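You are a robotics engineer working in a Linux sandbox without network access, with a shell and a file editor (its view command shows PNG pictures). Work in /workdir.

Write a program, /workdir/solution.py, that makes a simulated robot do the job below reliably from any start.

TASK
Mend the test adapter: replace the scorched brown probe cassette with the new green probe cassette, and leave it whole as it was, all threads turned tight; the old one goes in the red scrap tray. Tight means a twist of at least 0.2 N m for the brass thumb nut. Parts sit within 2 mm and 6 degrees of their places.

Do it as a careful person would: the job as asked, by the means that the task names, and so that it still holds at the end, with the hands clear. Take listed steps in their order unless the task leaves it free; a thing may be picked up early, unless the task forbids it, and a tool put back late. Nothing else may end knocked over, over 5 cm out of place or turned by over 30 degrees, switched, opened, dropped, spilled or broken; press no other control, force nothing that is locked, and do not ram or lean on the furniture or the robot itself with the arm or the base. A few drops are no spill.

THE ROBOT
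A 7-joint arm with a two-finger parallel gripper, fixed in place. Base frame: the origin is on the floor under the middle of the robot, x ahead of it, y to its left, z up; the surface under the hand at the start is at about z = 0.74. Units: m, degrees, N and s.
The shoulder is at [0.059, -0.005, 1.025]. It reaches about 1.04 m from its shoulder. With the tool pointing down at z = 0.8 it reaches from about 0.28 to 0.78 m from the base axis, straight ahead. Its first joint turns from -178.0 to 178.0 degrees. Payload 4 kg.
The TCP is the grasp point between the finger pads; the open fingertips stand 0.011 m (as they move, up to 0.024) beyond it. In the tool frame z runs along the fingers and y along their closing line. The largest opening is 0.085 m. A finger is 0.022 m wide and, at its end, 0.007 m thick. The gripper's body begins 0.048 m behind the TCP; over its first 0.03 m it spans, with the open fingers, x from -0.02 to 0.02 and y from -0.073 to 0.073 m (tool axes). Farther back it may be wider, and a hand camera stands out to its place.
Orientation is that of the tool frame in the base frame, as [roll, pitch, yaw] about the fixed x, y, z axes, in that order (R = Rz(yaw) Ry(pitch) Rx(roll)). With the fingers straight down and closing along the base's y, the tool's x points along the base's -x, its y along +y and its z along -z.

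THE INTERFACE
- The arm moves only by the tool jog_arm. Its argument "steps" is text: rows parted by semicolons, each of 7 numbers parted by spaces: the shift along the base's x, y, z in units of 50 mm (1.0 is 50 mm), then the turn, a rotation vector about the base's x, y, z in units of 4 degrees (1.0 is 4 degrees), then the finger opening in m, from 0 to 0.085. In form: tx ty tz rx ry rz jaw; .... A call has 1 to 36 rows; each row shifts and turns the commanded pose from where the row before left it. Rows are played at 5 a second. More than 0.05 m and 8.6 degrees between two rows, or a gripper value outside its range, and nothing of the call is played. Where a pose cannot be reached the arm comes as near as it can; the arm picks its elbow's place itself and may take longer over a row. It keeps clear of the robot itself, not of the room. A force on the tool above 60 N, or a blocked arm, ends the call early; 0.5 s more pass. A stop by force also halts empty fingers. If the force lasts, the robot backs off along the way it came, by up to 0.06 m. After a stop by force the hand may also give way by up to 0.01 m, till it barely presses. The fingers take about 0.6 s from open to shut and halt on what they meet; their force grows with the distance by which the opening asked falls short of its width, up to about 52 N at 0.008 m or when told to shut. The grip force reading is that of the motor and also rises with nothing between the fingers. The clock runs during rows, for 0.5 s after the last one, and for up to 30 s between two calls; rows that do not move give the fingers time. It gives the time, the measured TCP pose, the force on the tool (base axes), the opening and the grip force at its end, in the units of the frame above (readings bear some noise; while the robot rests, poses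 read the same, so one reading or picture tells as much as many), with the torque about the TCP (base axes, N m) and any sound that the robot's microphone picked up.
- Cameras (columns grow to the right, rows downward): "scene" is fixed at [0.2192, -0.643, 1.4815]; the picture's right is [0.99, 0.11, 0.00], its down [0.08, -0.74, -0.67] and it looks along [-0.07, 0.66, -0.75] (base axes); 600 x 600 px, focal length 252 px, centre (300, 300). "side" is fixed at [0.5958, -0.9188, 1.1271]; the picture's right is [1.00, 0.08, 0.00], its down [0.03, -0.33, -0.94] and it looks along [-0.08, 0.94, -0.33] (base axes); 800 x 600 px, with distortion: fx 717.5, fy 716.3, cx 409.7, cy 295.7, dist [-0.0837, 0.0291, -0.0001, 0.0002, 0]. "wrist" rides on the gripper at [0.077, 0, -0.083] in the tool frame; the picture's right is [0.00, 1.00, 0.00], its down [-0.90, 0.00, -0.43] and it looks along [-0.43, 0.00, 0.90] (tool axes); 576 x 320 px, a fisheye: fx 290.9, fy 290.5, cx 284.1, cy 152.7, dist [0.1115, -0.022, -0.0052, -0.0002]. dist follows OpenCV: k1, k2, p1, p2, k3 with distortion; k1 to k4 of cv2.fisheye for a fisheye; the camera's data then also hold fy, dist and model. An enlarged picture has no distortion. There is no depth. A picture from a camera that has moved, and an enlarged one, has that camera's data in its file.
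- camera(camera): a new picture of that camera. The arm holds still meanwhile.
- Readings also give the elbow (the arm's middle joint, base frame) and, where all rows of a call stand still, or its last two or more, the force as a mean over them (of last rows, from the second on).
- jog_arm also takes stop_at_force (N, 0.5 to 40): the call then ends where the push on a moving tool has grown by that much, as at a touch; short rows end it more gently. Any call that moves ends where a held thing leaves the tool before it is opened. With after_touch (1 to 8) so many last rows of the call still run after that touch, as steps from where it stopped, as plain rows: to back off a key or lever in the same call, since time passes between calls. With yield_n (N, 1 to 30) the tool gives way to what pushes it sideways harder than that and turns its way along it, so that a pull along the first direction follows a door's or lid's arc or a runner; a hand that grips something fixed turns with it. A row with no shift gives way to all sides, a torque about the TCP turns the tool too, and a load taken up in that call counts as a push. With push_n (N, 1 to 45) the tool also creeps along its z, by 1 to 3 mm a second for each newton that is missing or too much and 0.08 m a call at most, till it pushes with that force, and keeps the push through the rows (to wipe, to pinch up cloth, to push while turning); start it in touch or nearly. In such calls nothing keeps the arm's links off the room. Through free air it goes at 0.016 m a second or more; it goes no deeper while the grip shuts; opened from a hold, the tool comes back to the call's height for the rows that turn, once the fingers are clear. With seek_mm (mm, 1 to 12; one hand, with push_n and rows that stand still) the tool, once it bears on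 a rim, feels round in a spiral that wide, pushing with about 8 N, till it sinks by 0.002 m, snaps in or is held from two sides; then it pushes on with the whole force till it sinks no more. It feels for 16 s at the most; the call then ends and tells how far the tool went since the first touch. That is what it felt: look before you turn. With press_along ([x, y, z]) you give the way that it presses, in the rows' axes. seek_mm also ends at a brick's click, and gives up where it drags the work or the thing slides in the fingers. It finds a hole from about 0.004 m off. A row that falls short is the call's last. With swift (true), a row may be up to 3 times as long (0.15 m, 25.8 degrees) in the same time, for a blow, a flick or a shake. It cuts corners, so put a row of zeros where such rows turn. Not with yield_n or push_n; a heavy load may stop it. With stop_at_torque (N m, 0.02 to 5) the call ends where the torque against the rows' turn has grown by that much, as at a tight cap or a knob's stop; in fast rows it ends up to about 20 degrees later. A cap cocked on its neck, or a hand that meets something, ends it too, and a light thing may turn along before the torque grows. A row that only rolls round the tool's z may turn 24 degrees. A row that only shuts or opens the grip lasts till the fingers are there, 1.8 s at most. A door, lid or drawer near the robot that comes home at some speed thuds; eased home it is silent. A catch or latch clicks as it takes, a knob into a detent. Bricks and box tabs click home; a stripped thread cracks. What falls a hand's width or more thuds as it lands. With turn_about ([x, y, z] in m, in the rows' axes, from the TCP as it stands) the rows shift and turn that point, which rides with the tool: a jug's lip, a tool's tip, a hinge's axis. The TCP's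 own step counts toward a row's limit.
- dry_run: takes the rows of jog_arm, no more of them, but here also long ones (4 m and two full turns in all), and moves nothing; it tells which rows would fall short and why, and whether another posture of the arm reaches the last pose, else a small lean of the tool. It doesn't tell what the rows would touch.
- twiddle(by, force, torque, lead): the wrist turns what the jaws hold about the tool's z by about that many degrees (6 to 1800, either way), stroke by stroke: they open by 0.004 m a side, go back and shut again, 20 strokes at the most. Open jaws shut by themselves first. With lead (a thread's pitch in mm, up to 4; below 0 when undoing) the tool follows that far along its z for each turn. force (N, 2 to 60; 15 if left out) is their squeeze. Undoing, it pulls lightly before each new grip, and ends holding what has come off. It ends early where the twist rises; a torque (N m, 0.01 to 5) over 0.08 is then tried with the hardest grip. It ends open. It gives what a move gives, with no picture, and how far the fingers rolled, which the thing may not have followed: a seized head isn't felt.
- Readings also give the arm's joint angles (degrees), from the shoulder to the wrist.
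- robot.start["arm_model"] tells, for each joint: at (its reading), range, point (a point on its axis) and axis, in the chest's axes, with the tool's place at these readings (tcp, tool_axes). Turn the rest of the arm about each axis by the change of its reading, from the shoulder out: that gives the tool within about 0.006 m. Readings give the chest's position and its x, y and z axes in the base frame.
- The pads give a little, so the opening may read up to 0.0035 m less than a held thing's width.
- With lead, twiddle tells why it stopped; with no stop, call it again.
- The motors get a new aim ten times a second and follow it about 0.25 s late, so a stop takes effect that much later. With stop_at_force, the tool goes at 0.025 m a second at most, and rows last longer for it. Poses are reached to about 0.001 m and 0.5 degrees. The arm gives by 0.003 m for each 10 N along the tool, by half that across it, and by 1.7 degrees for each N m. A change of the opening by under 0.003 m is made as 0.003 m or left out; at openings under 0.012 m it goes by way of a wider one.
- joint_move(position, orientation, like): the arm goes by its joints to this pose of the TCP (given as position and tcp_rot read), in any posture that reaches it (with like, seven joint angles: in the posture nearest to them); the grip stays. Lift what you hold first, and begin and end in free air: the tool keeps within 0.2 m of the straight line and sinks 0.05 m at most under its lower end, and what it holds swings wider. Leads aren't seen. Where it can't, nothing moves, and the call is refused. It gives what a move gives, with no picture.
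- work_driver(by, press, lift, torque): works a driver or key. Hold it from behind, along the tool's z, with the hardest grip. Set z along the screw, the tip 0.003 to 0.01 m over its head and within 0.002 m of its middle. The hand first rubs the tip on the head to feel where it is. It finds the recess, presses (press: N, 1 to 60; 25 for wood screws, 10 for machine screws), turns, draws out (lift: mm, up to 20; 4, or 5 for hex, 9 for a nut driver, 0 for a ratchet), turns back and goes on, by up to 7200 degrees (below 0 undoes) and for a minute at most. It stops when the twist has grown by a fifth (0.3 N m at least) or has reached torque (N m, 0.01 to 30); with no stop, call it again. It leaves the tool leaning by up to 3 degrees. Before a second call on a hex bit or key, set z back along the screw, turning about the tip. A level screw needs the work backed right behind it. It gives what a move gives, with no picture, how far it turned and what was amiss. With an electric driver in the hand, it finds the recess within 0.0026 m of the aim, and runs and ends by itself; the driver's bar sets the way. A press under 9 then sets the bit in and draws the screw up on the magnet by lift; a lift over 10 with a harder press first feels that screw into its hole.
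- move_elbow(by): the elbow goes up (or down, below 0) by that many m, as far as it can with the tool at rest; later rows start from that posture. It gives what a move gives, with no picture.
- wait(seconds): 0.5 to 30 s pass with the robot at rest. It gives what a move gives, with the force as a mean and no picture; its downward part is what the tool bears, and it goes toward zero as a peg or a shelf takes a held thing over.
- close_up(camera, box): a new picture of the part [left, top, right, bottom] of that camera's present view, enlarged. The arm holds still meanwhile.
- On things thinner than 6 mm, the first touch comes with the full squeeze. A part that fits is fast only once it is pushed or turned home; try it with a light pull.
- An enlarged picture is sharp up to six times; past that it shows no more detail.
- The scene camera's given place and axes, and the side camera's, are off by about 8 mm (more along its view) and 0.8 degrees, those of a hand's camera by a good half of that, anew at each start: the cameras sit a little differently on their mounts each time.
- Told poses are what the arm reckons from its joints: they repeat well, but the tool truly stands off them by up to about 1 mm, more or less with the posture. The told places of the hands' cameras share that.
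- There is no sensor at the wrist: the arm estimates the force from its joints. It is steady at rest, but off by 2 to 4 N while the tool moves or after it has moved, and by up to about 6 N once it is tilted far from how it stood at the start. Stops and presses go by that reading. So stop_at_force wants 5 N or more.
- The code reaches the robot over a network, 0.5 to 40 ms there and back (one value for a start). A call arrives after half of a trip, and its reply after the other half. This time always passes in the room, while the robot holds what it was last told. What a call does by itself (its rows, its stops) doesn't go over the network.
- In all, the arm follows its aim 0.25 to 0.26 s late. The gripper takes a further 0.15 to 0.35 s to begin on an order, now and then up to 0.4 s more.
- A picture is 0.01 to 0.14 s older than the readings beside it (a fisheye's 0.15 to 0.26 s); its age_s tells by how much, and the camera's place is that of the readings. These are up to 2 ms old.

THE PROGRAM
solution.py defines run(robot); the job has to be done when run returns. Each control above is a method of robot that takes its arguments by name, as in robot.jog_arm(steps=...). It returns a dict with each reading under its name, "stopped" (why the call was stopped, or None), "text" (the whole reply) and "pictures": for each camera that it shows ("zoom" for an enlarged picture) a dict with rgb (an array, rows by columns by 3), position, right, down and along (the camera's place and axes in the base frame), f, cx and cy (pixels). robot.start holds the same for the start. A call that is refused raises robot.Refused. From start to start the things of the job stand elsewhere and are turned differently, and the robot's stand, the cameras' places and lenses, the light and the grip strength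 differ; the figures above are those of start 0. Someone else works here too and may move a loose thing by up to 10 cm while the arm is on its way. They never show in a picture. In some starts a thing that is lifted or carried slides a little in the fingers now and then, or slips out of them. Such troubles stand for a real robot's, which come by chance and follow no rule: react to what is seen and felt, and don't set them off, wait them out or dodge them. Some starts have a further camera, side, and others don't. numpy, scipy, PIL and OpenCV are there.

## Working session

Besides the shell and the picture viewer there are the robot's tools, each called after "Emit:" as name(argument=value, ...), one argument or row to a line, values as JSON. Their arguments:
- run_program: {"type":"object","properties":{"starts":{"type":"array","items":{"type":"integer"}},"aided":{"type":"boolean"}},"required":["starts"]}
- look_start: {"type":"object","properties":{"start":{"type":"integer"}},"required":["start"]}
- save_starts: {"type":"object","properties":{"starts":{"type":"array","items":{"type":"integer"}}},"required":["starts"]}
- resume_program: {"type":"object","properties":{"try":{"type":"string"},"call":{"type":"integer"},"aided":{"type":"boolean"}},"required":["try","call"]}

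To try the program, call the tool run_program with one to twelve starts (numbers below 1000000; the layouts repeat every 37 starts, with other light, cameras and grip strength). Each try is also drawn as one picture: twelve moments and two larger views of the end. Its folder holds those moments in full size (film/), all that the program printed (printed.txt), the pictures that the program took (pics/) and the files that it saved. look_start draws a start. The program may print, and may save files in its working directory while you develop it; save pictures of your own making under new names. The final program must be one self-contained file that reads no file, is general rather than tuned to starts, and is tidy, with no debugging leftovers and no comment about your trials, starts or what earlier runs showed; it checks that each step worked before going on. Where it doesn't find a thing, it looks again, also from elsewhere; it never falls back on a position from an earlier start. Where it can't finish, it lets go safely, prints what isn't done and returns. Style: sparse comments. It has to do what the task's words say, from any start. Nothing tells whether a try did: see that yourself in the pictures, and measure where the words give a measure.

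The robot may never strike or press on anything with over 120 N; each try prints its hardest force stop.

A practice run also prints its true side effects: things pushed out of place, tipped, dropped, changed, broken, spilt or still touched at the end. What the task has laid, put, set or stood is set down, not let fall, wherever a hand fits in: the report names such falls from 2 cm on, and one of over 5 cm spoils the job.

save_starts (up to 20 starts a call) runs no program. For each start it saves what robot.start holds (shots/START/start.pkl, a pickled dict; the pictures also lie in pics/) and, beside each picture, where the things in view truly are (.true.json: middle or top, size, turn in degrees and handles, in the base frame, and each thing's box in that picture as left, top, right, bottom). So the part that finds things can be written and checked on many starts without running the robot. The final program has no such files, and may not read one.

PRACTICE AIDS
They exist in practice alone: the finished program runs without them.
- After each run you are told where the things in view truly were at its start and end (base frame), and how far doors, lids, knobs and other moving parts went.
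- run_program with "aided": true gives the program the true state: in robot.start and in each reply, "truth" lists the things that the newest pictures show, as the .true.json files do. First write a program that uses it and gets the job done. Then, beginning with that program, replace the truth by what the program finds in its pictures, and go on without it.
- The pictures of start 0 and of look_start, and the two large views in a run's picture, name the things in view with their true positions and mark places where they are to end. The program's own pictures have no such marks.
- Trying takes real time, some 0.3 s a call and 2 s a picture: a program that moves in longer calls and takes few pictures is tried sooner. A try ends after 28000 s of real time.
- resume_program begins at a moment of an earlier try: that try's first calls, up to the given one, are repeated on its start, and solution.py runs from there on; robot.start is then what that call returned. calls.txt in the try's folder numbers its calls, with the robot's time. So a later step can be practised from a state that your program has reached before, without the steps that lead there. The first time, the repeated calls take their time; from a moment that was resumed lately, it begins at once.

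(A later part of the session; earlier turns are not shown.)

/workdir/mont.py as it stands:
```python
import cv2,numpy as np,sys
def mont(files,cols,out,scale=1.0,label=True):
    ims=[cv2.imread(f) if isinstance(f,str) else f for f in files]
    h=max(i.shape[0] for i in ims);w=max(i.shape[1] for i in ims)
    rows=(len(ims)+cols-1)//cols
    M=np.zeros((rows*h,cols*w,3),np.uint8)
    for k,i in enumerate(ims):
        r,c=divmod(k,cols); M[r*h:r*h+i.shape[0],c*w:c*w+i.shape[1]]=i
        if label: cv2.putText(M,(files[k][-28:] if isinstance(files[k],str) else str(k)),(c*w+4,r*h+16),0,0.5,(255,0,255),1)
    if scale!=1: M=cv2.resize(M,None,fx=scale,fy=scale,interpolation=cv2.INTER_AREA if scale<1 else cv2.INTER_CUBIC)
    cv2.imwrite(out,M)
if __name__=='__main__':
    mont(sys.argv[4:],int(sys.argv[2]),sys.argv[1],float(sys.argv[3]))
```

```bash
cd /workdir && ls && cat src/1_head.py src/2_shapes.py
```

```text
ba.py
colstat.py
dev.py
lg.sh
mont.py
pics
runs
shots
showshots.py
solution.py
src
start0
summ.py
t1.py
tmp
"""Replace the probe cassette of the test adapter.

The parts are found by their colours and measured by fitting their shapes to the edges in the wrist camera's
pictures. A pose is a 4 x 4 matrix in the base frame; a thing's origin is the middle of its underside.
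"""
from functools import cached_property, partial
from itertools import chain, product

import cv2
import numpy as np
from scipy import ndimage
from scipy.spatial.transform import Rotation

TABLE = 0.74
X, Y, Z = np.eye(3)

# Heights over the adapter's foot, and the studs' distance from its middle.
DECK, FRAME_SEAT, NUT_SEAT, STUD_TIP, STUD_X = 0.034, 0.054, 0.064, 0.075, 0.066
THREAD, PITCH, TIGHT = 0.006, 0.001, 0.36


class Trouble(Exception):
    """A step did not work out."""


# ---------------------------------------------------------------- poses

def turn(vector):
    return cv2.Rodrigues(np.radians(np.asarray(vector, float)))[0]


def rotvec(R):
    return Rotation.from_matrix(R).as_rotvec(degrees=True)


def pose(p=(0, 0, 0), R=None):
    T = np.eye(4)
    T[:3, 3] = p
    if R is not None:
        T[:3, :3] = R
    return T


def apply(T, points):
    return np.asarray(points) @ T[:3, :3].T + T[:3, 3]


def shifted(T, by):
    return pose(T[:3, 3] + by, T[:3, :3])


def at_height(T, z):
    return pose(at(T[:3, 3], z), T[:3, :3])


def nudged(T, d):
    return T @ pose(d[:3], turn(d[3:6]))


def swung(T, vector, about):
    R = turn(vector)
    return pose(about + R @ (T[:3, 3] - about), R @ T[:3, :3])


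def inv(T):
    return np.linalg.inv(T)


def unit(v):
    return v / (np.linalg.norm(v, axis=-1, keepdims=True) + 1e-12)


def wrap(angle, period=360):
    return (angle + period / 2) % period - period / 2


def heading(angle):
    return turn(angle * Z) @ X


def between(a, b):
    return np.degrees(np.arccos(np.clip(a @ b, -1, 1)))


def yaw_of(T):
    return np.degrees(np.arctan2(T[1, 0], T[0, 0]))


def tilt_of(T):
    return between(T[:3, 2], Z)


def flat(p, yaw):
    return pose(p, turn(yaw * Z))


def at(p, z):
    return np.array([p[0], p[1], z])


def apart(A, B):
    return np.linalg.norm(A[:3, 3] - B[:3, 3])


def aside(A, B):
    return np.linalg.norm(A[:2, 3] - B[:2, 3])


def turned(A, B):
    return np.linalg.norm(rotvec(A[:3, :3] @ B[:3, :3].T))


def axes(y, z):
    """The rotation with this y axis, and its z axis as near to z as that allows."""
    x = unit(np.cross(y, z))
    return np.c_[x, y, np.cross(x, y)]


# ---------------------------------------------------------------- shapes

class Shape:
    """Solids that hide and obstruct, edges to fit, and spots that show the colour.

    An edge point holds its place, tangent, outward direction, rounding, and whether it shows off the outline too.
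    A thing is gripped across its y axis at the height `waist`, with the fingertips `bite` beyond that.
    """

    def __init__(self, colour=None, size=None, waist=0.0, bite=0.0):
        self.colour, self.size, self.waist, self.bite = colour, size, waist, bite
        self.solids, self.edges, self.spots = [], np.zeros((0, 11)), np.zeros((0, 3))

    def edge(self, points, tangents, outward, radius, crease):
        rows = np.zeros((len(points), 11))
        rows[:, :3], rows[:, 3:6], rows[:, 6:9], rows[:, 9:] = points, tangents, outward, (radius, crease)
        self.edges = np.r_[self.edges, rows]

    def line(self, a, b, outward=0, radius=0.0, step=0.002, crease=False):
        a, b = np.array(a), np.array(b)
        n = max(2, round(np.linalg.norm(b - a) / step))
        self.edge(a + np.outer((np.arange(n) + 0.5) / n, b - a), unit(b - a), outward, radius, crease)

    def ring(self, x, z, radius, n, facing=0):
        out = np.array([heading(360 * i / n) for i in range(n)])
        self.edge((x, 0, z) + radius * out, np.cross(Z, out), unit(out + facing * Z) * abs(facing), 0, False)

    def block(self, lo, hi, fillet=0.0):
        lo, hi = np.minimum(lo, hi), np.maximum(lo, hi)
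        self.solids.append((False, (lo + hi) / 2, (hi - lo) / 2, 0.0003 + 0.35 * fillet))

    def outline(self, lo, hi, fillet=0.0, step=0.003):
        middle, half = np.add(lo, hi) / 2, np.subtract(hi, lo) / 2 - fillet
        for (a, b, c), s, t in product(((X, Y, Z), (Y, Z, X), (Z, X, Y)), (-1, 1), (-1, 1)):
            side = s * b + t * c
            self.line(middle + half * (side - a), middle + half * (side + a), unit(side), fillet, step, fillet < 0.002)

    def post(self, x, z0, z1, radius, flanks=True):
        self.solids.append((True, np.array([x, 0, (z0 + z1) / 2]), np.array([radius, radius, (z1 - z0) / 2]), 0.0003))
        for a, b in ((z0, z1), (z1, z0)) if flanks else ():
            self.line((x, 0, a), (x, 0, b), radius=radius)

    def paint(self, xs, ys, zs):
        self.spots = np.r_[self.spots, list(product(xs, ys, zs))]

    def add(self, other, offset):
        self.solids += [(is_round, middle + offset, half, slack) for is_round, middle, half, slack in other.solids]
        self.edges = np.r_[self.edges, other.edges + np.r_[offset, np.zeros(8)]]

    @cached_property
    def hull(self):
        corners = np.array(list(product((-1, 1), repeat=3)))
        rims = np.array([heading(a) + k * Z for a in range(0, 360, 30) for k in (-1, 1)])
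        return np.vstack([middle + half * (rims if is_round else corners) for is_round, middle, half, _ in self.solids]
                         + [self.edges[::2, :3]])

    def lowest(self, T):
        return apply(T, self.hull)[:, 2].min()

    def resting(self, R, p, level):
        """The pose turned by R with its middle over p and its lowest point on the level."""
        T = pose(at(p, 0) - R @ Z * self.size[2] / 2, R)
        return shifted(T, (level - self.lowest(T)) * Z)

    def hides(self, T, eye, points):
        local = inv(T)
        start = apply(local, eye)
        ray = apply(local, points) - start + 1e-12
        hidden = np.zeros(len(points), bool)
        for is_round, middle, half, slack in self.solids:
            o, h = start - middle, half - slack
            ends = np.array([(-h - o) / ray, (h - o) / ray])
            enter, leave = ends.min(0).max(1), ends.max(0).min(1)
            if is_round:
                a, b = (ray[:, :2] ** 2).sum(1), ray[:, :2] @ o[:2]
                root = np.sqrt(np.maximum(b * b - a * (o[:2] @ o[:2] - h[0] ** 2), 0))
                enter, leave = np.maximum(enter, (-b - root) / a), np.minimum(leave, (-b + root) / a)
            hidden |= (enter < leave) & (enter < 1) & (leave > 0)
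        return hidden

    def distance(self, T, points):
        local = apply(inv(T), points)
        nearest = np.full(len(local), np.inf)
        for is_round, middle, half, _ in self.solids:
            out = np.abs(local - middle) - half
            if is_round:
                out = np.c_[np.hypot(*(local - middle).T[:2]) - half[0], out[:, 2]]
            nearest = np.minimum(nearest, np.linalg.norm(np.maximum(out, 0), axis=1) + np.minimum(out.max(1), 0))
        return nearest

    def gap(self, T, other, other_T):
        return min(self.distance(T, apply(other_T, other.hull)).min(),
                   other.distance(other_T, apply(T, self.hull)).min())


def frame_shape():
    s = Shape('blue', (0.164, 0.054, 0.010), 0.005, 0.003)
    s.outline((-0.082, -0.027, 0), (0.082, 0.027, 0.010))
    s.outline((-0.034, -0.014, 0), (0.034, 0.014, 0.010))
    for k in (-1, 1):
        s.block((-0.082, k * 0.014, 0), (0.082, k * 0.027, 0.010))
        s.block((k * 0.034, -0.027, 0), (k * 0.082, 0.027, 0.010))
        s.ring(k * STUD_X, 0.010, 0.0033, 12)
    s.paint(np.linspace(-0.076, 0.076, 14), (-0.021, 0.021), (0.010,))
    s.paint((-0.045, 0.045), (-0.008, 0, 0.008), (0.010,))
    return s


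def cassette_shape(colour):
    s = Shape(colour, (0.090, 0.048, 0.020), 0.012, 0.006)
    s.block((-0.045, -0.024, 0), (0.045, 0.024, 0.020), 0.0013)
    s.outline((-0.045, -0.024, 0), (0.045, 0.024, 0.020), 0.0013, 0.0025)
    s.block((-0.029, -0.011, 0.019), (0.029, 0.011, 0.031))
    s.paint(np.linspace(-0.040, 0.040, 9), (-0.020, 0.020), (0.020,))
    s.paint((-0.040, 0.040), (-0.01, 0, 0.01), (0.020,))
    return s


def nut_shape(face=0.0118, head=0.0125, collar=0.0065, bore=0.0031):
    s = Shape('brass', (0.025, 0.025, 0.016), 0.011, 0.008)
    s.post(0, 0.007, 0.015, head)
    s.post(0, 0.006, 0.016, face, False)
    s.post(0, 0, 0.006, collar)
    for z, radius, n in ((0.016, face, 36), (0.006, face, 36), (0.016, bore, 24), (0, bore, 24), (0, collar, 24)):
        s.ring(0, z, radius, n)
    s.paint((-0.006, 0, 0.006), (-0.006, 0.006), (0.006, 0.016))
    s.paint((-0.005, 0.005), (0,), (0,))
    return s


def adapter_shape():
    s = Shape('grey', (0.200, 0.120, DECK))
    s.block((-0.1, -0.06, 0), (0.1, 0.06, DECK), 0.003)
    s.outline((-0.1, -0.06, 0), (0.1, 0.06, DECK), 0.003, 0.005)
    for i in (-1, 1):
        s.post(i * STUD_X, DECK, FRAME_SEAT, 0.008)
        s.ring(i * STUD_X, FRAME_SEAT, 0.008, 16)
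        s.post(i * STUD_X, FRAME_SEAT, STUD_TIP, 0.003, False)
    x0, x1, x2, y0, y1, y2, high, chamfer = 0.0333, 0.0453, 0.0503, 0.0123, 0.0243, 0.0293, DECK + 0.008, 0.002
    for i, j in product((-1, 1), repeat=2):
        m = np.array([i, j, 1])
        for z, inset in ((high - chamfer, 0), (high, chamfer)):
            s.block(m * (x0, y1 + inset, DECK), m * (x2, y2, z))
            s.block(m * (x1 + inset, y0, DECK), m * (x2, y2, z))
        for z, up, inset in ((DECK, -Z, 0), (high, Z, chamfer)):
            s.line(m * (x0, y2, z), m * (x2, y2, z), unit(j * Y + up))
            s.line(m * (x2, y0, z), m * (x2, y1, z), unit(i * X + up))
            s.line(m * (x0, y1 + inset, z), m * (x0, y2, z), unit(-i * X + up))
            s.line(m * (x1 + inset, y0, z), m * (x2, y0, z), unit(-j * Y + up))
        s.line(m * (x0, y1, DECK), m * (x1 - 0.003, y1, DECK), unit(-j * Y - Z))
        s.line(m * (x1, y0, DECK), m * (x1, y1 - 0.003, DECK), unit(-i * X - Z))
    s.paint(np.linspace(-0.09, 0.09, 10), (-0.052, -0.04, 0.04, 0.052), (DECK,))
    return s


def tray_shape(hx=0.075, hy=0.055, h=0.030, fillet=0.002):
    s = Shape('red', (0.150, 0.110, 0.030))
    s.block((-hx, -hy, 0), (hx, hy, 0.004), fillet)
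    for k in (-1, 1):
        s.block((-hx, k * (hy - 0.004), 0), (hx, k * hy, h), fillet)
        s.block((k * (hx - 0.004), -hy, 0), (k * hx, hy, h), fillet)
    s.outline((-hx, -hy, 0), (hx, hy, h), fillet, 0.004)
    s.paint(np.linspace(-0.06, 0.06, 7), np.linspace(-0.04, 0.04, 5), (0.004,))
    return s


def fingertip(opening):
    """How far the fingertips stand beyond the TCP; they swing on links."""
    return 0.0105 + np.sqrt(0.05715 ** 2 - (opening / 2 - 0.0049) ** 2) - 0.043


def hand_shape(opening, margin=0.0, whole=True):
    s, y, tip, m = Shape(), opening / 2, fingertip(opening), margin
    for k in (-1, 1):
        s.block((-0.011 - m, k * (y - m), tip - 0.040), (0.011 + m, k * (y + 0.007 + m), tip + m))
        s.block((-0.011 - m, k * y, tip - 0.045), (0.011 + m, k * (y + 0.014 + m), tip - 0.012))
        s.block((-0.019 - m, k * (y + 0.001), tip - 0.070), (0.019 + m, k * (y + 0.031 + m), tip - 0.038))
    s.block((-0.020, -y - 0.031, -0.100), (0.020, y + 0.031, -0.050))
    s.block((-0.038, -0.045, -0.200), (0.038, 0.045, -0.065))
    if whole:
        s.block((0.058, -0.02, -0.190), (0.100, 0.02, -0.080))
        s.block((-0.066, -0.02, -0.135), (-0.030, 0.02, -0.088))
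        s.post(0, -0.350, -0.150, 0.048, False)
    return s


NUTS = ('nut1', 'nut2')
SHAPES = {'adapter': adapter_shape(), 'frame': frame_shape(), 'old': cassette_shape('brown'),
          'new': cassette_shape('green'), 'nut1': nut_shape(), 'nut2': nut_shape(), 'tray': tray_shape()}
SEATS = {'old': pose(DECK * Z), 'new': pose(DECK * Z), 'frame': pose(FRAME_SEAT * Z),
         'nut1': pose((STUD_X, 0, NUT_SEAT)), 'nut2': pose((-STUD_X, 0, NUT_SEAT))}


def assembly_shape():
    s = Shape('blue', SHAPES['adapter'].size)
    s.add(SHAPES['adapter'], np.zeros(3))
    for name in ('frame', *NUTS):
        s.add(SHAPES[name], SEATS[name][:3, 3])
    s.block((-0.045, -0.024, DECK), (0.045, 0.024, FRAME_SEAT))
    s.spots = apply(SEATS['frame'], SHAPES['frame'].spots)
    return s
```

```bash
cd /workdir && cat src/3_view.py && cat dev.py && cat tmp/nutev.py
```

```text
# ---------------------------------------------------------------- pictures

# Hue from, hue to, least saturation, most saturation, least brightness.
COLOURS = {'table': (166, 201, 0.16, 1, 0.15), 'blue': (204, 240, 0.33, 1, 0.12), 'green': (95, 162, 0.2, 1, 0.12),
           'brass': (38, 80, 0.12, 1, 0.25), 'brown': (13, 38, 0.3, 1, 0.1), 'red': (-20, 13, 0.45, 1, 0.2),
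           'grey': (-60, 300, 0, 0.33, 0.25)}


class View:
    """A picture with its camera; mount corrects the camera's told place."""

    def __init__(self, picture, mount=np.zeros(6), hand=None):
        self.picture, self.mount, self.hand = picture, mount, hand
        u, _, vt = np.linalg.svd(np.array([picture[k] for k in ('right', 'down', 'along')], float).T)
        self.told = pose(picture['position'], u @ vt)
        self.focal = np.array([picture['f'], picture.get('fy', picture['f'])])
        self.centre = np.array([picture['cx'], picture['cy']])
        self.size = np.array(picture['rgb'].shape[1::-1])
        self.rgb = cv2.GaussianBlur(np.asarray(picture['rgb'], np.float32), (0, 0), 0.7)
        self.hsv = cv2.cvtColor(self.rgb / 255, cv2.COLOR_RGB2HSV)
        self.masks = {}

    @property
    def camera(self):
        return nudged(self.told, self.mount)

    @property
    def eye(self):
        return self.camera[:3, 3]

    def spread(self, angle):
        """A ray's distance from the picture's centre, in focal lengths."""
        k = self.picture.get('dist')
        if self.picture.get('model') == 'fisheye':
            return angle * (1 + sum(c * angle ** (2 * i + 2) for i, c in enumerate(k[:4])))
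        r = np.tan(angle)
        return r if k is None else r * (1 + k[0] * r ** 2 + k[1] * r ** 4)

    def project(self, points):
        q = apply(inv(self.camera), np.atleast_2d(points))
        angle = np.minimum(np.arctan2(np.hypot(q[:, 0], q[:, 1]), q[:, 2]), 1.35)
        return unit(q[:, :2]) * self.spread(angle)[:, None] * self.focal + self.centre

    def ground(self, pixels, z):
        xy = (np.atleast_2d(pixels) - self.centre) / self.focal
        angles = np.linspace(0, 1.3, 1000)
        angle = np.interp(np.hypot(*xy.T), self.spread(angles), angles)
        rays = np.c_[unit(xy) * np.sin(angle)[:, None], np.cos(angle)] @ self.camera[:3, :3].T
        return self.eye + rays * ((z - self.eye[2]) / np.minimum(rays[:, 2:], -0.02))

    def mask(self, colour):
        if colour not in self.masks:
            h0, h1, s0, s1, v0 = COLOURS[colour]
            h, s, v = wrap(self.hsv[..., 0] - 120) + 120, self.hsv[..., 1], self.hsv[..., 2]
            self.masks[colour] = (h >= h0) & (h <= h1) & (s >= s0) & (s <= s1) & (v >= v0)
        return self.masks[colour]

    def sees(self, points, things=()):
        uv = self.project(points)
        seen = ((uv > 3) & (uv < self.size - 4)).all(1)
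        for shape, T in [*things, *([self.hand] if self.hand else [])]:
            seen[seen] = ~shape.hides(T, self.eye, points[seen])
        return seen

    def outlines(self, *colours):
        mask = np.any([self.mask(colour) for colour in colours], axis=0).astype(np.uint8)
        for step, size in ((cv2.MORPH_CLOSE, 3), (cv2.MORPH_OPEN, 3), (cv2.MORPH_CLOSE, 7)):
            mask = cv2.morphologyEx(mask, step, np.ones((size, size), np.uint8))
        contours = cv2.findContours(mask, cv2.RETR_LIST, cv2.CHAIN_APPROX_NONE)[0]
        return [c[:, 0].astype(float) for c in contours if cv2.contourArea(c, True) < -20]

    def shows(self, colour, points):
        u, v = np.clip(np.round(self.project(points)).astype(int), 0, self.size - 1).T
        return self.mask(colour)[v, u]


class Edges:
    """The visible edges of a shape, with the picture's contrast across each of them."""
    STEP = 0.5

    def __init__(self, view, shape, T, others, span):
        p, t, out, radius, crease = np.split(shape.edges, [3, 6, 9, 10], axis=1)
        ray = unit(p - apply(inv(T), view.eye))
        across = np.cross(t, ray)
        side = unit(across)
        facing = (side * out).sum(1, keepdims=True)
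        rim = (np.abs(facing) > 0.707) | ~out.any(1, keepdims=True)
        p = p + radius * np.where(rim, np.where(facing < 0, -side, side), out)
        keep = (rim | (crease > 0))[:, 0] & (np.linalg.norm(across, axis=1) > 0.25)
        keep[keep] = view.sees(apply(T, p[keep]), [(shape, T), *others])
        self.view, self.points, self.count = view, p[keep], int(keep.sum())
        if not self.count:
            return
        self.uv = view.project(apply(T, self.points))
        along = unit(view.project(apply(T, self.points + 1e-4 * t[keep])) - self.uv)
        self.normal = along[:, ::-1] * [1, -1]
        self.offsets = np.arange(-span - 1, span + 1.01, self.STEP)
        grid = self.uv[:, None] + self.offsets[:, None] * self.normal[:, None]
        profile = sum(cv2.remap(view.rgb, (grid + k * along[:, None]).astype(np.float32), None, cv2.INTER_LINEAR,
                                borderMode=cv2.BORDER_REPLICATE) for k in (-1.5, 0, 1.5)) / 3
        change = ndimage.gaussian_filter1d(profile, 1.3, axis=1, order=1) / self.STEP
        change /= ndimage.uniform_filter1d(profile, 21, axis=1) + 40
        self.contrast = np.linalg.norm(change - 0.6 * change.mean(2, keepdims=True), axis=2)

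    def displacement(self, T):
        return ((self.view.project(apply(T, self.points)) - self.uv) * self.normal).sum(1)

    def peaks(self):
        c = self.contrast
        crest = (c[:, 1:-1] >= c[:, :-2]) & (c[:, 1:-1] > c[:, 2:])
        crest &= c[:, 1:-1] > 0.25 * ndimage.maximum_filter1d(c, 13, axis=1)[:, 1:-1]
        return np.pad(crest * np.clip((c[:, 1:-1] - 0.012) / 0.04, 0, 1), ((0, 0), (1, 1)))

    def match(self, span):
        """The offset of the picture's edge from each modelled one, and its weight."""
        peaks, rows = self.peaks(), np.arange(self.count)
        merit = peaks * np.sqrt(self.contrast) * np.exp(-0.5 * (self.offsets / (0.6 * span)) ** 2)
        i = np.clip(merit.argmax(1), 1, len(self.offsets) - 2)
        a, b, c = (self.contrast[rows, i + k] for k in (-1, 0, 1))
        fine = np.clip(0.5 * (a - c) / np.minimum(a - 2 * b + c, -1e-9), -1, 1)
        return self.offsets[i] + fine * self.STEP, peaks[rows, i]


STEPS = np.array([1e-4] * 3 + [0.05] * 3)

# How far a pose is expected to stray along and about its own axes.
FREE = np.array([0.01, 0.01, 0.01, 10, 10, 10])
LEVEL = np.array([0.005, 0.005, 1e-5, 0.001, 0.001, 3])
FIXED = np.array([0.0005, 0.0005, 1e-5, 0.001, 0.001, 0.3])
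AXIAL = np.array([0.0001, 0.0001, 0.003, 0.1, 0.1, 0.1])


def solve(residual, steps, slack, sofar, weight, scale):
    """One robust least-squares step."""
    r0 = residual(np.zeros(len(steps)))
    J = np.array([(residual(d) - r0) / d.sum() for d in np.diag(steps)]).T
    x = np.zeros(len(steps))
    for k in (2, 1.5, 1, 1):
        w = 0.5 * weight / (1 + ((r0 + J @ x) / (k * scale)) ** 2) ** 2
        x = np.linalg.solve(J.T @ (J * w[:, None]) + np.diag(slack ** -2.0), -J.T @ (w * r0) - sofar / slack ** 2)
    return x


def slide(view, shape, T, others, reach):
    """The level shift and turn that lays most modelled edges on edges of the picture."""
    per_m = view.focal[0] / np.linalg.norm(T[:3, 3] - view.eye)
    e = Edges(view, shape, T, others, min(80, int(2 * reach * per_m) + 3))
    if e.count < 10:
        return T

    def moved(d):
        return shifted(swung(T, np.degrees(2 * d[2] / shape.size[0]) * Z, T[:3, 3]), (d[0], d[1], 0))

    grain = max(reach / 9, 1 / per_m)
    near = ndimage.gaussian_filter1d(e.peaks(), 1.2 * grain * per_m, axis=1)
    J = np.array([e.displacement(moved(d)) / 1e-4 for d in 1e-4 * np.eye(3)])
    shifts = np.arange(-round(reach / grain), round(reach / grain) + 1) * grain
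    turns = shifts[np.abs(shifts) <= min(0.7 * reach, 0.1 * abs(shape.size[0] - shape.size[1]) + 1e-9)]
    trials = np.array(np.meshgrid(shifts, shifts, turns)).reshape(3, -1).T
    index = np.clip(np.round((trials @ J - e.offsets[0]) / e.STEP).astype(int), 0, len(e.offsets) - 1)
    merit = near[np.arange(e.count), index].sum(1) * (1 - 0.03 * np.linalg.norm(trials, axis=1) / reach)
    return moved(trials[merit.argmax()])


def fit(views, shape, T, others, slack, spans=(6, 4, 3, 2)):
    """Refines a pose on the pictures' edges."""
    sofar = np.zeros(6)
    for span in spans:
        sets = [e for e in (Edges(v, shape, T, others, span) for v in views) if e.count]
        if not sets:
            break
        offset, weight = np.concatenate([e.match(span) for e in sets], axis=1)
        d = solve(lambda d: np.concatenate([e.displacement(nudged(T, d)) for e in sets]) - offset,
                  STEPS, slack, sofar, weight, 0.4 * span)
        T, sofar = nudged(T, d), sofar + d
    return T


def agreement(view, shape, T, others):
    """How well the picture bears the pose out, up to 1: the share of edges found, less any lack of colour."""
    e = Edges(view, shape, T, others, 2)
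    if e.count < max(15, 0.1 * len(shape.edges)):
        return 0.0
    offset, weight = e.match(2)
    spots = apply(T, shape.spots)
    spots = spots[view.sees(spots, [(shape, T), *others])]
    colour = view.shows(shape.colour, spots).mean() if len(spots) else 0.5
    return np.mean((np.abs(offset) < 1.3) & (weight > 0.2)) - max(0, 0.5 - colour)


def best_fit(views, shape, guesses, others, slack, reach, enough=0.85):
    """The best agreement that one of the guesses comes to, and its pose."""
    best = (-1.0, None)
    for T in guesses:
        T = fit(views, shape, slide(views[0], shape, T, others, reach) if reach else T, others, slack)
        score = np.mean([agreement(view, shape, T, others) for view in views])
        if score > best[0]:
            best = (score, T)
        if score >= enough:
            break
    return best


def footprint(view, outline, z):
    """The pose, length and width of the rectangle round an outline that lies at the height z."""
    (x, y), (a, b), yaw = cv2.minAreaRect((view.ground(outline, z)[:, :2] * 1000).astype(np.float32))
    return flat((x / 1000, y / 1000, z), yaw + 90 * (a < b)), max(a, b) / 1000, min(a, b) / 1000


def find_mount(views, shape, seeming, T):
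    """The wrist camera's mount and the shape's pose on the table that explain all the views."""
    slack = np.r_[LEVEL * (4, 4, 1, 1, 1, 4), [0.008] * 3, [0.8] * 3]
    sofar = np.r_[np.zeros(6), views[0].mount]
    for scales in ((100, 30, 10, 3), (1.5,), (0.8,), (0.8,)):
        sets = [Edges(view, shape, S, [], 3) for view, S in zip(views, seeming)]
        offset, weight = np.concatenate([e.match(3) for e in sets], axis=1)

        def residual(d):
            for view in views:
                view.mount = sofar[6:] + d[6:]
            return np.concatenate([e.displacement(nudged(T, d)) for e in sets]) - offset

        for scale in scales:
            d = solve(residual, np.r_[STEPS, STEPS], slack, sofar, weight, scale)
            T, sofar = nudged(T, d), sofar + d
        residual(np.zeros(12))
        seeming = [fit([view], shape, T, [], FREE, (4, 3)) for view in views]
    return sofar[6:], T

import glob,pickle,cv2,numpy as np
src=''.join(open(f).read() for f in sorted(glob.glob('/workdir/src/*.py')))
exec(compile(src,'core','exec'))
from mont import mont
np.set_printoptions(precision=4,suppress=True,linewidth=200)
def draw(view,things,extra=(),scale=1):
    im=view.picture['rgb'][:,:,::-1].copy()
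    if scale!=1: im=cv2.resize(im,None,fx=scale,fy=scale,interpolation=cv2.INTER_CUBIC)
    for i,(sh,T) in enumerate(things):
        e=Edges(view,sh,T,[t for j,t in enumerate(things) if j!=i]+list(extra),2)
        if not e.count: continue
        o,w=e.match(2)
        for p,oo,ww in zip(e.uv,o,w):
            cv2.circle(im,tuple(np.round(((p+0.5)*scale-0.5)*16).astype(int)),16,(0,160,0) if abs(oo)<1.3 and ww>0.2 else (0,0,255),-1,cv2.LINE_AA,4)
    return im
NAMES={'grey test adapter':'adapter','green probe cassette':'new','blue clamping frame':'frame','scorched brown probe cassette':'old','red scrap tray':'tray'}
def tposes(truth):
    out={}
    for n,v in truth.items():
        v=[t for t in v if 'centre' in t]
        for k,t in enumerate(v):
            name=NAMES.get(n,'nut%d'%(k+1) if 'nut' in n else None)
            if name: out[name]=flat(at(t['centre'],t['foot_top_z'][0]),t['yaw'])
    if 'adapter' in out: out['adapter']=out['adapter']@pose((0,0.001,0))
    return out
import sys; sys.path.insert(0,'/workdir')
from dev import *
import time
G=pickle.load(open('tmp/ba.pkl','rb'))
D=[]
for run,o in (('008_start0',0),('008_start1',5)):
    S=pickle.load(open(f'runs/{run}/shots.pkl','rb'))
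    mk=lambda s,m:View(s['pic'],m,(hand_shape(s['w'],0.0015,False),pose(s['p'],s['R'])))
    cal=[s for s in S if s['tag']=='cal']; A=assembly_shape()
    for idx in ([0,2,4,5],[1,2,3],range(8)):
        t=time.time(); V=[mk(cal[i],np.zeros(6)) for i in idx]; seem=[]
        for v in V:
            ol=max(v.outlines('blue'),key=len)
            gs=[shifted(footprint(v,ol,TABLE+NUT_SEAT+dz)[0],-NUT_SEAT*Z) for dz in (0,.005,-.005,.01,-.01,.015,-.015)]
            sc,T=best_fit([v],A,gs,[],FREE,0.015,0.75); seem.append(T); print(round(sc,2),end=' ')
        T0=flat(at(seem[0][:3,3],TABLE),yaw_of(seem[0]))
        seem=[T if T[:3,0]@T0[:3,0]>0 else T@flat((0,0,0),180) for T in seem]
        m,T=find_mount(V,A,seem,T0); print(m*[1e3,1e3,1e3,1,1,1],T[:3,3],round(yaw_of(T),2),[round(agreement(v,A,T,[]),2) for v in V],round(time.time()-t,1))
    g=G[o+2]
    for s in S:
        if s['tag'] in('nutorb',): D.append((mk(s,m),None,run))
    for s in S:
        if s['tag'] in('cal','nut'):
            for n in NUTS: D.append((mk(s,m),T@SEATS[n],run))
for kw in [{},dict(face=.0115),dict(face=.012),dict(face=.0122)]:
    sh=nut_shape(**kw); out=[]
    for v,T,run in D:
        if T is None:
            T=G[2 if run[-1]=='0' else 7]['P']['nut1']; T=flat(at(T[:3,3],TABLE),0); T=fit([d[0] for d in D if d[1] is None and d[2]==run],sh,T,[],LEVEL)
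        if agreement(v,sh,T,[])<0.2: continue
        a=fit([v],sh,T,[],LEVEL); b=fit([v],sh,T,[],np.array([.01,.01,.01,.01,.01,.01])); c=fit([v],sh,T,[],AXIAL); f=fit([v],sh,T,[],FREE)
        out.append([apart(a,T)*1e3,(b[2,3]-T[2,3])*1e3,(c[2,3]-T[2,3])*1e3,tilt_of(f),agreement(v,sh,a,[])])
    out=np.array(out); print(kw,len(out),'mean',out.mean(0),'sd',out.std(0),'min',out.min(0),'max',out.max(0))
```

```bash
cd /workdir && cat tmp/aided_test.py; cat lg.sh summ.py showshots.py
```

```text
import numpy as np, cv2, pickle
from scipy.spatial.transform import Rotation as Rot
LOG=open('log.txt','w')
def log(*a): print(*a,file=LOG,flush=True)
def down(yaw,lean=0): return (Rot.from_euler('xyz',[180,0,yaw],degrees=True)*Rot.from_euler('y',lean,degrees=True)).as_matrix()
def wrap(a): return (a+180)%360-180
def azi(p): return np.degrees(np.arctan2(p[1],p[0]-0.06))
def U(a): return np.array([np.cos(np.radians(a)),np.sin(np.radians(a)),0])
Z=np.array([0,0,1.])
class Arm:
    def __init__(s,robot):
        s.r=robot; s.T={}; s.take(robot.start); s.jaw=0.085; s.shots=[]
    def take(s,r,sync=True):
        s.last=r; s.p=np.array(r['position']); s.R=Rot.from_euler('xyz',r['tcp_rot'],degrees=True).as_matrix(); s.q=r['joint angles']
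        if sync: s.cp,s.cR=s.p.copy(),s.R.copy()
        s.truth(r)
        return r
    def truth(s,r):
        T={}
        for t in r.get('truth',[]):
            if 'centre' in t or t['name'] not in s.T: T.setdefault(t['name'],[]).append(t)
        for k,v in T.items():
            f=lambda v:[(t.get('centre',t.get('top')),t['yaw'],t.get('tilt')) for t in v]
            if k not in s.T or f(v)!=f(s.T[k]): log('      TRUTH',k,f(v))
        s.T.update(T)
    def go(s,p,R=None,jaw=None,v=0.025,w=8,**kw):
        R=s.cR if R is None else R
        if jaw is not None: s.jaw=jaw
        p=np.array(p,float)
        d=p-s.cp; rv=Rot.from_matrix(R@s.cR.T).as_rotvec(degrees=True)
        n=int(min(36,max(1,np.ceil(np.linalg.norm(d)/v),np.ceil(np.linalg.norm(rv)/w))))
        row=' '.join('%.5f'%x for x in [*(d/n/0.05),*(rv/n/4),s.jaw])
        r=s.r.jog_arm(steps='; '.join([row]*n),**kw)
        s.cp,s.cR=p,R
        s.take(r,sync=False)
        if r['stopped'] or np.linalg.norm(s.cp-s.p)>0.002: s.cp,s.cR=s.p.copy(),s.R.copy()
        else:
            s.cp=s.cp+0.3*(s.p-s.cp); s.cR=Rot.from_rotvec(0.3*Rot.from_matrix(s.R@s.cR.T).as_rotvec()).as_matrix()@s.cR
        log('go',np.round(p,4),'->',r['time'],r['position'],r['tcp_rot'],r['force'],r['torque'],r['gripper_width'],r['finger_force'],r['stopped'],{k:v for k,v in r.items() if k not in KNOWN})
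        return r
    def snap(s,tag,box=(124,0,444,320)):
        s.take(s.r.wait(seconds=0.5),sync=False)
        r=s.r.close_up(camera='wrist',box=list(box)); s.truth(r)
        s.shots.append(dict(tag=tag,p=s.p,R=s.R,w=s.last['gripper_width'],pic=r['pictures']['zoom'],truth=dict(s.T)))
    def twiddle(s,**kw):
        r=s.take(s.r.twiddle(**kw)); log('twiddle',kw,r['time'],r['position'],r['tcp_rot'],r['force'],r['torque'],r['gripper_width'],r['stopped'],r['joint angles'],{k:v for k,v in r.items() if k not in KNOWN}); return r
    def over(s,p,yaw,z=0.875,jaw=None):
        if s.p[2]<z-0.005: s.go([s.cp[0],s.cp[1],z])
        rho=s.q[6]+wrap(s.last['tcp_rot'][2]-azi(s.p)-s.q[6]); new=wrap(yaw-azi(p))
        if abs(new-rho)>120:
            m=(s.p+[p[0],p[1],z])/2
            s.go(m,down(azi(m)+(rho+new)/2))
        s.go([p[0],p[1],z],down(yaw),jaw=jaw)
    def orbit(s,c,tag,z,rhos=(-120,-60,0,60,120)):
        for rho in rhos:
            s.over(c-0.02*U(azi(c)+rho),azi(c)+rho,z); s.snap(tag)
    def get(s,name,near=None):
        v=s.T[name]
        t=v[0] if near is None else min(v,key=lambda t:np.linalg.norm(np.array(t['centre'][:2])-near[:2]))
        return np.array(t.get('centre',t.get('top'))),t['yaw']
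KNOWN={'stopped','text','time','position','tcp_rot','force','torque','gripper_width','finger_force','joint angles','elbow','chest position','chest axes','truth','pictures',"joints allow a turn about the tool's z of",'mean force'}
NUT,FR,OLD,NEW,TRAY,AD='brass thumb nut','blue clamping frame','scorched brown probe cassette','green probe cassette','red scrap tray','grey test adapter'
def best(yaw,p): return yaw if abs(wrap(yaw-azi(p)))<=90 else yaw+180
def at(p,z): return np.array([p[0],p[1],z])
def run(robot):
    a=Arm(robot)
    try: job(a,robot)
    except Exception as e:
        import traceback; log(traceback.format_exc()); print('EXC',e)
    pickle.dump(a.shots,open('shots.pkl','wb'))
def job(a,robot):
    c,y=a.get(FR); az=azi(c)
    a.take(robot.joint_move(position=list(np.array([0.06,0,1.05])+0.42*U(az)),orientation=[180,0,az],like=[az,15,0,90,0,75,0]))
    a.orbit(c,'cal',0.90); 
    for rho,lean in [(60,25),(-60,25),(0,-20)]:
        R=down(az+rho,lean); a.over(c,az+rho,0.90); a.go(c-0.09*R[:,2],R); a.snap('cal'); a.go(at(c,0.9),down(az+rho))
    c,y=a.get(FR)
    if max(np.linalg.norm(np.array(t['centre'][:2])-[0.06,0]) for t in a.T[NUT])>0.70:
        a.over(c,best(y,c),0.85,jaw=0.075); a.go(at(c,0.816),v=0.01); a.go(a.cp,jaw=0)
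        a.go(a.cp-0.045*U(az),v=0.003); a.snap('drag'); a.go(a.cp,jaw=0.075); a.go(a.cp+0.06*Z); a.snap('dragged')
    c,y=a.get(FR)
    taken=[(a.get(AD)[0],0.115),(a.get(NEW)[0],0.055),(a.get(TRAY)[0],0.095)]
    def spot(rad):
        C=[np.array([0.06,0,0])+r*U(t) for r in np.arange(0.33,0.62,0.01) for t in np.arange(az-60,az+60,2)]
        tab=U(0 if az<15 else (90 if az>75 else 45))
        C=[p for p in C if all(np.linalg.norm((p-q)[:2])>r+rad for q,r in taken) and 0.40+rad/2<p@tab<0.66]
        p=min(C,key=lambda p:np.linalg.norm((p-c)[:2])); taken.append((p,rad-0.02)); return p
    pf=spot(0.10); pn=[spot(0.05),spot(0.05)]
    for k,sg in enumerate([1,-1]):
        c,y=a.get(FR); n=c+sg*0.066*U(y)
        a.over(n,azi(n),0.865,jaw=0.045); a.snap('nut'); n,_=a.get(NUT,n); a.go(at(n,0.85)); a.go(at(n,0.831),v=0.01)
        for i in range(5):
            r=a.twiddle(by=-1800,force=15,torque=1.0,lead=-1.0)
            if r['gripper_width']<0.028: break
        a.jaw=0; a.snap('nutoff')
        a.go(a.cp+0.025*Z,v=0.008); a.snap('nutup')
        a.over(pn[k],azi(pn[k]),0.865); a.go(at(pn[k],0.785)); a.snap('nutlow'); a.go(at(pn[k],0.76),v=0.002,stop_at_force=6); a.go(a.cp,jaw=0.04); a.go(a.cp+0.04*Z); a.snap('nutparked'); k==0 and a.orbit(pn[0],'nutorb',0.80,(-100,0,100))
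    c,y=a.get(FR); a.over(c,best(y,c),0.875,jaw=0.075); a.snap('frame'); c,y=a.get(FR); a.go(at(c,0.84),down(best(y,c))); a.go(at(c,0.816),v=0.01); a.go(a.cp,jaw=0); a.snap('frameheld'); a.go(a.cp+0.04*Z,v=0.006); a.snap('frameup')
    a.over(pf,azi(pf),0.86); a.go(at(pf,0.78)); a.snap('framelow'); a.go(at(pf,0.755),v=0.002,stop_at_force=6); a.go(a.cp,jaw=0.075); a.go(a.cp+0.1*Z); a.snap('frameparked'); a.orbit(pf,'frameorb',0.85,(-100,0,100))
    c,y=a.get(OLD); a.over(c,best(y,c),0.875,jaw=0.07); a.snap('old'); c,y=a.get(OLD); a.go(at(c,0.84),down(best(y,c))); a.go(at(c,0.801),v=0.01); a.go(a.cp,jaw=0); a.snap('oldheld'); a.go(a.cp+0.06*Z,v=0.008); a.snap('oldup')
    seat,sy=c,y; a0=a.get(AD)
    t,ty=a.get(TRAY); t=t-U(azi(t))*max(0,np.linalg.norm(t[:2]-[0.06,0])-0.72); a.over(t,best(ty,t),0.86); a.snap('tray'); a.go(at(t,0.79)); a.go(at(t,0.76),v=0.002,stop_at_force=6); a.go(a.cp,jaw=0.058); a.go(a.cp+0.08*Z); a.snap('intray'); a.orbit(seat,'emptyorb',0.875); a.orbit(a.get(NEW)[0],'neworb',0.83,(-100,0,100))
    g,gy=a.get(NEW); a.over(g,best(gy,g),0.86,jaw=0.07); a.snap('new'); g,gy=a.get(NEW); a.go(at(g,0.82),down(best(gy,g))); a.go(at(g,0.767),v=0.01); a.go(a.cp,jaw=0); a.snap('newheld'); a.go(a.cp+0.02*Z,v=0.008);a.snap('newup')
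    a.over(seat,best(sy,seat),0.86); a.snap('empty'); a.go(at(seat,0.82)); a.snap('newlow'); a.go(at(seat,0.795),v=0.002,stop_at_force=8); a.snap('newin'); a.go(a.cp,jaw=0.07); a.go(a.cp+0.075*Z); a.snap('newseated')
    f,fy=a.get(FR); a.over(pf,azi(pf),0.86,jaw=0.075); a.snap('frame2'); f,fy=a.get(FR); a.go(at(f,0.80),down(best(fy,f))); a.go(at(f,0.762),v=0.01); a.go(a.cp,jaw=0); a.go(a.cp+0.02*Z,v=0.008); a.snap('frameup2')
    a.over(seat,best(sy,seat),0.86); a.go(at(seat,0.845)); a.snap('frameover'); a.go(at(seat,0.81),v=0.002,stop_at_force=8); a.snap('framein'); a.go(a.cp,jaw=0.075); a.go(a.cp+0.06*Z); a.snap('frameseated')
    for k,sg in enumerate([1,-1]):
        a.over(pn[k],azi(pn[k]),0.86,jaw=0.045); a.go(at(pn[k],0.81)); a.snap('nut2'); n,_=a.get(NUT,pn[k]); a.go(at(n,0.79)); a.go(at(n,0.767),v=0.01); a.go(a.cp,jaw=0); a.go(a.cp+0.02*Z,v=0.008); a.snap('nutup2')
        c,y=a.get(FR); n=c+sg*0.066*U(y)
        a.over(n,azi(n),0.865); a.go(at(n,0.85)); a.snap('nutover'); a.go(at(n,0.83),v=0.002,stop_at_force=6); a.snap('nuton')
        for i in range(5):
            r=a.twiddle(by=1800,force=15,torque=0.35,lead=1.0); a.snap('screwed')
            if r['stopped']: break
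        a.go(a.cp,jaw=0.045); a.go(a.cp+0.04*Z); a.over(n,azi(n),0.86); a.go(at(n,0.8305),v=0.01); a.go(a.cp,jaw=0); a.go(a.cp); log('TORQUE TEST')
        for i in range(8):
            a.go(a.cp,Rot.from_euler('z',(0.4 if k==0 else -0.4),degrees=True).as_matrix()@a.cR)
        a.go(a.cp,jaw=0.045); a.go(a.cp+0.04*Z)
    a.over(seat,azi(seat),0.9,jaw=0.085); a.snap('end')
sed -e 's/the force on the tool changed by as much as was asked.*got/FORCE/' -e 's/ None {}//' $1/log.txt
import pickle,json,numpy as np,cv2
def truth(s):
    th={}
    for c in ['scene','wrist','side']:
        try: t=json.load(open(f'shots/{s}/pics/000_{c}.true.json'))['things']
        except Exception as e: continue
        for x in t: th[(x['name'],tuple(x.get('centre',x.get('top'))))]=x
    T={}
    for k,x in th.items(): T.setdefault(x['name'],[]).append(x)
    return T
if __name__=='__main__':
  for s in range(37):
    d=pickle.load(open(f'shots/{s}/start.pkl','rb'))
    T=truth(s); o=np.array(d['arm_model']['point'][0][:2])
    r=lambda x: round(float(np.linalg.norm(np.array(x.get('centre',x.get('top'))[:2])-o)),3)
    print(s,d['arm_model']['point'][0],'nuts',[r(x) for x in T['brass thumb nut']],'green',r(T['green probe cassette'][0]),'tray',r(T['red scrap tray'][0]), 'leaf' , [(x['centre'],x['yaw']) for x in T.get('leaflet',[])])
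import pickle,sys,cv2
from mont import mont
S=pickle.load(open(sys.argv[1]+'/shots.pkl','rb'))
tags=sys.argv[4:]
ims=[]
for i,s in enumerate(S):
    if s['tag'] in tags or str(i) in tags:
        im=s['pic']['rgb'][:,:,::-1].copy(); cv2.putText(im,f"{i} {s['tag']}",(4,30),0,0.7,(255,0,255),2); ims.append(im)
mont(ims,int(sys.argv[2]),'tmp/a.png',float(sys.argv[3]),label=False)
print([s['tag'] for s in S])
```

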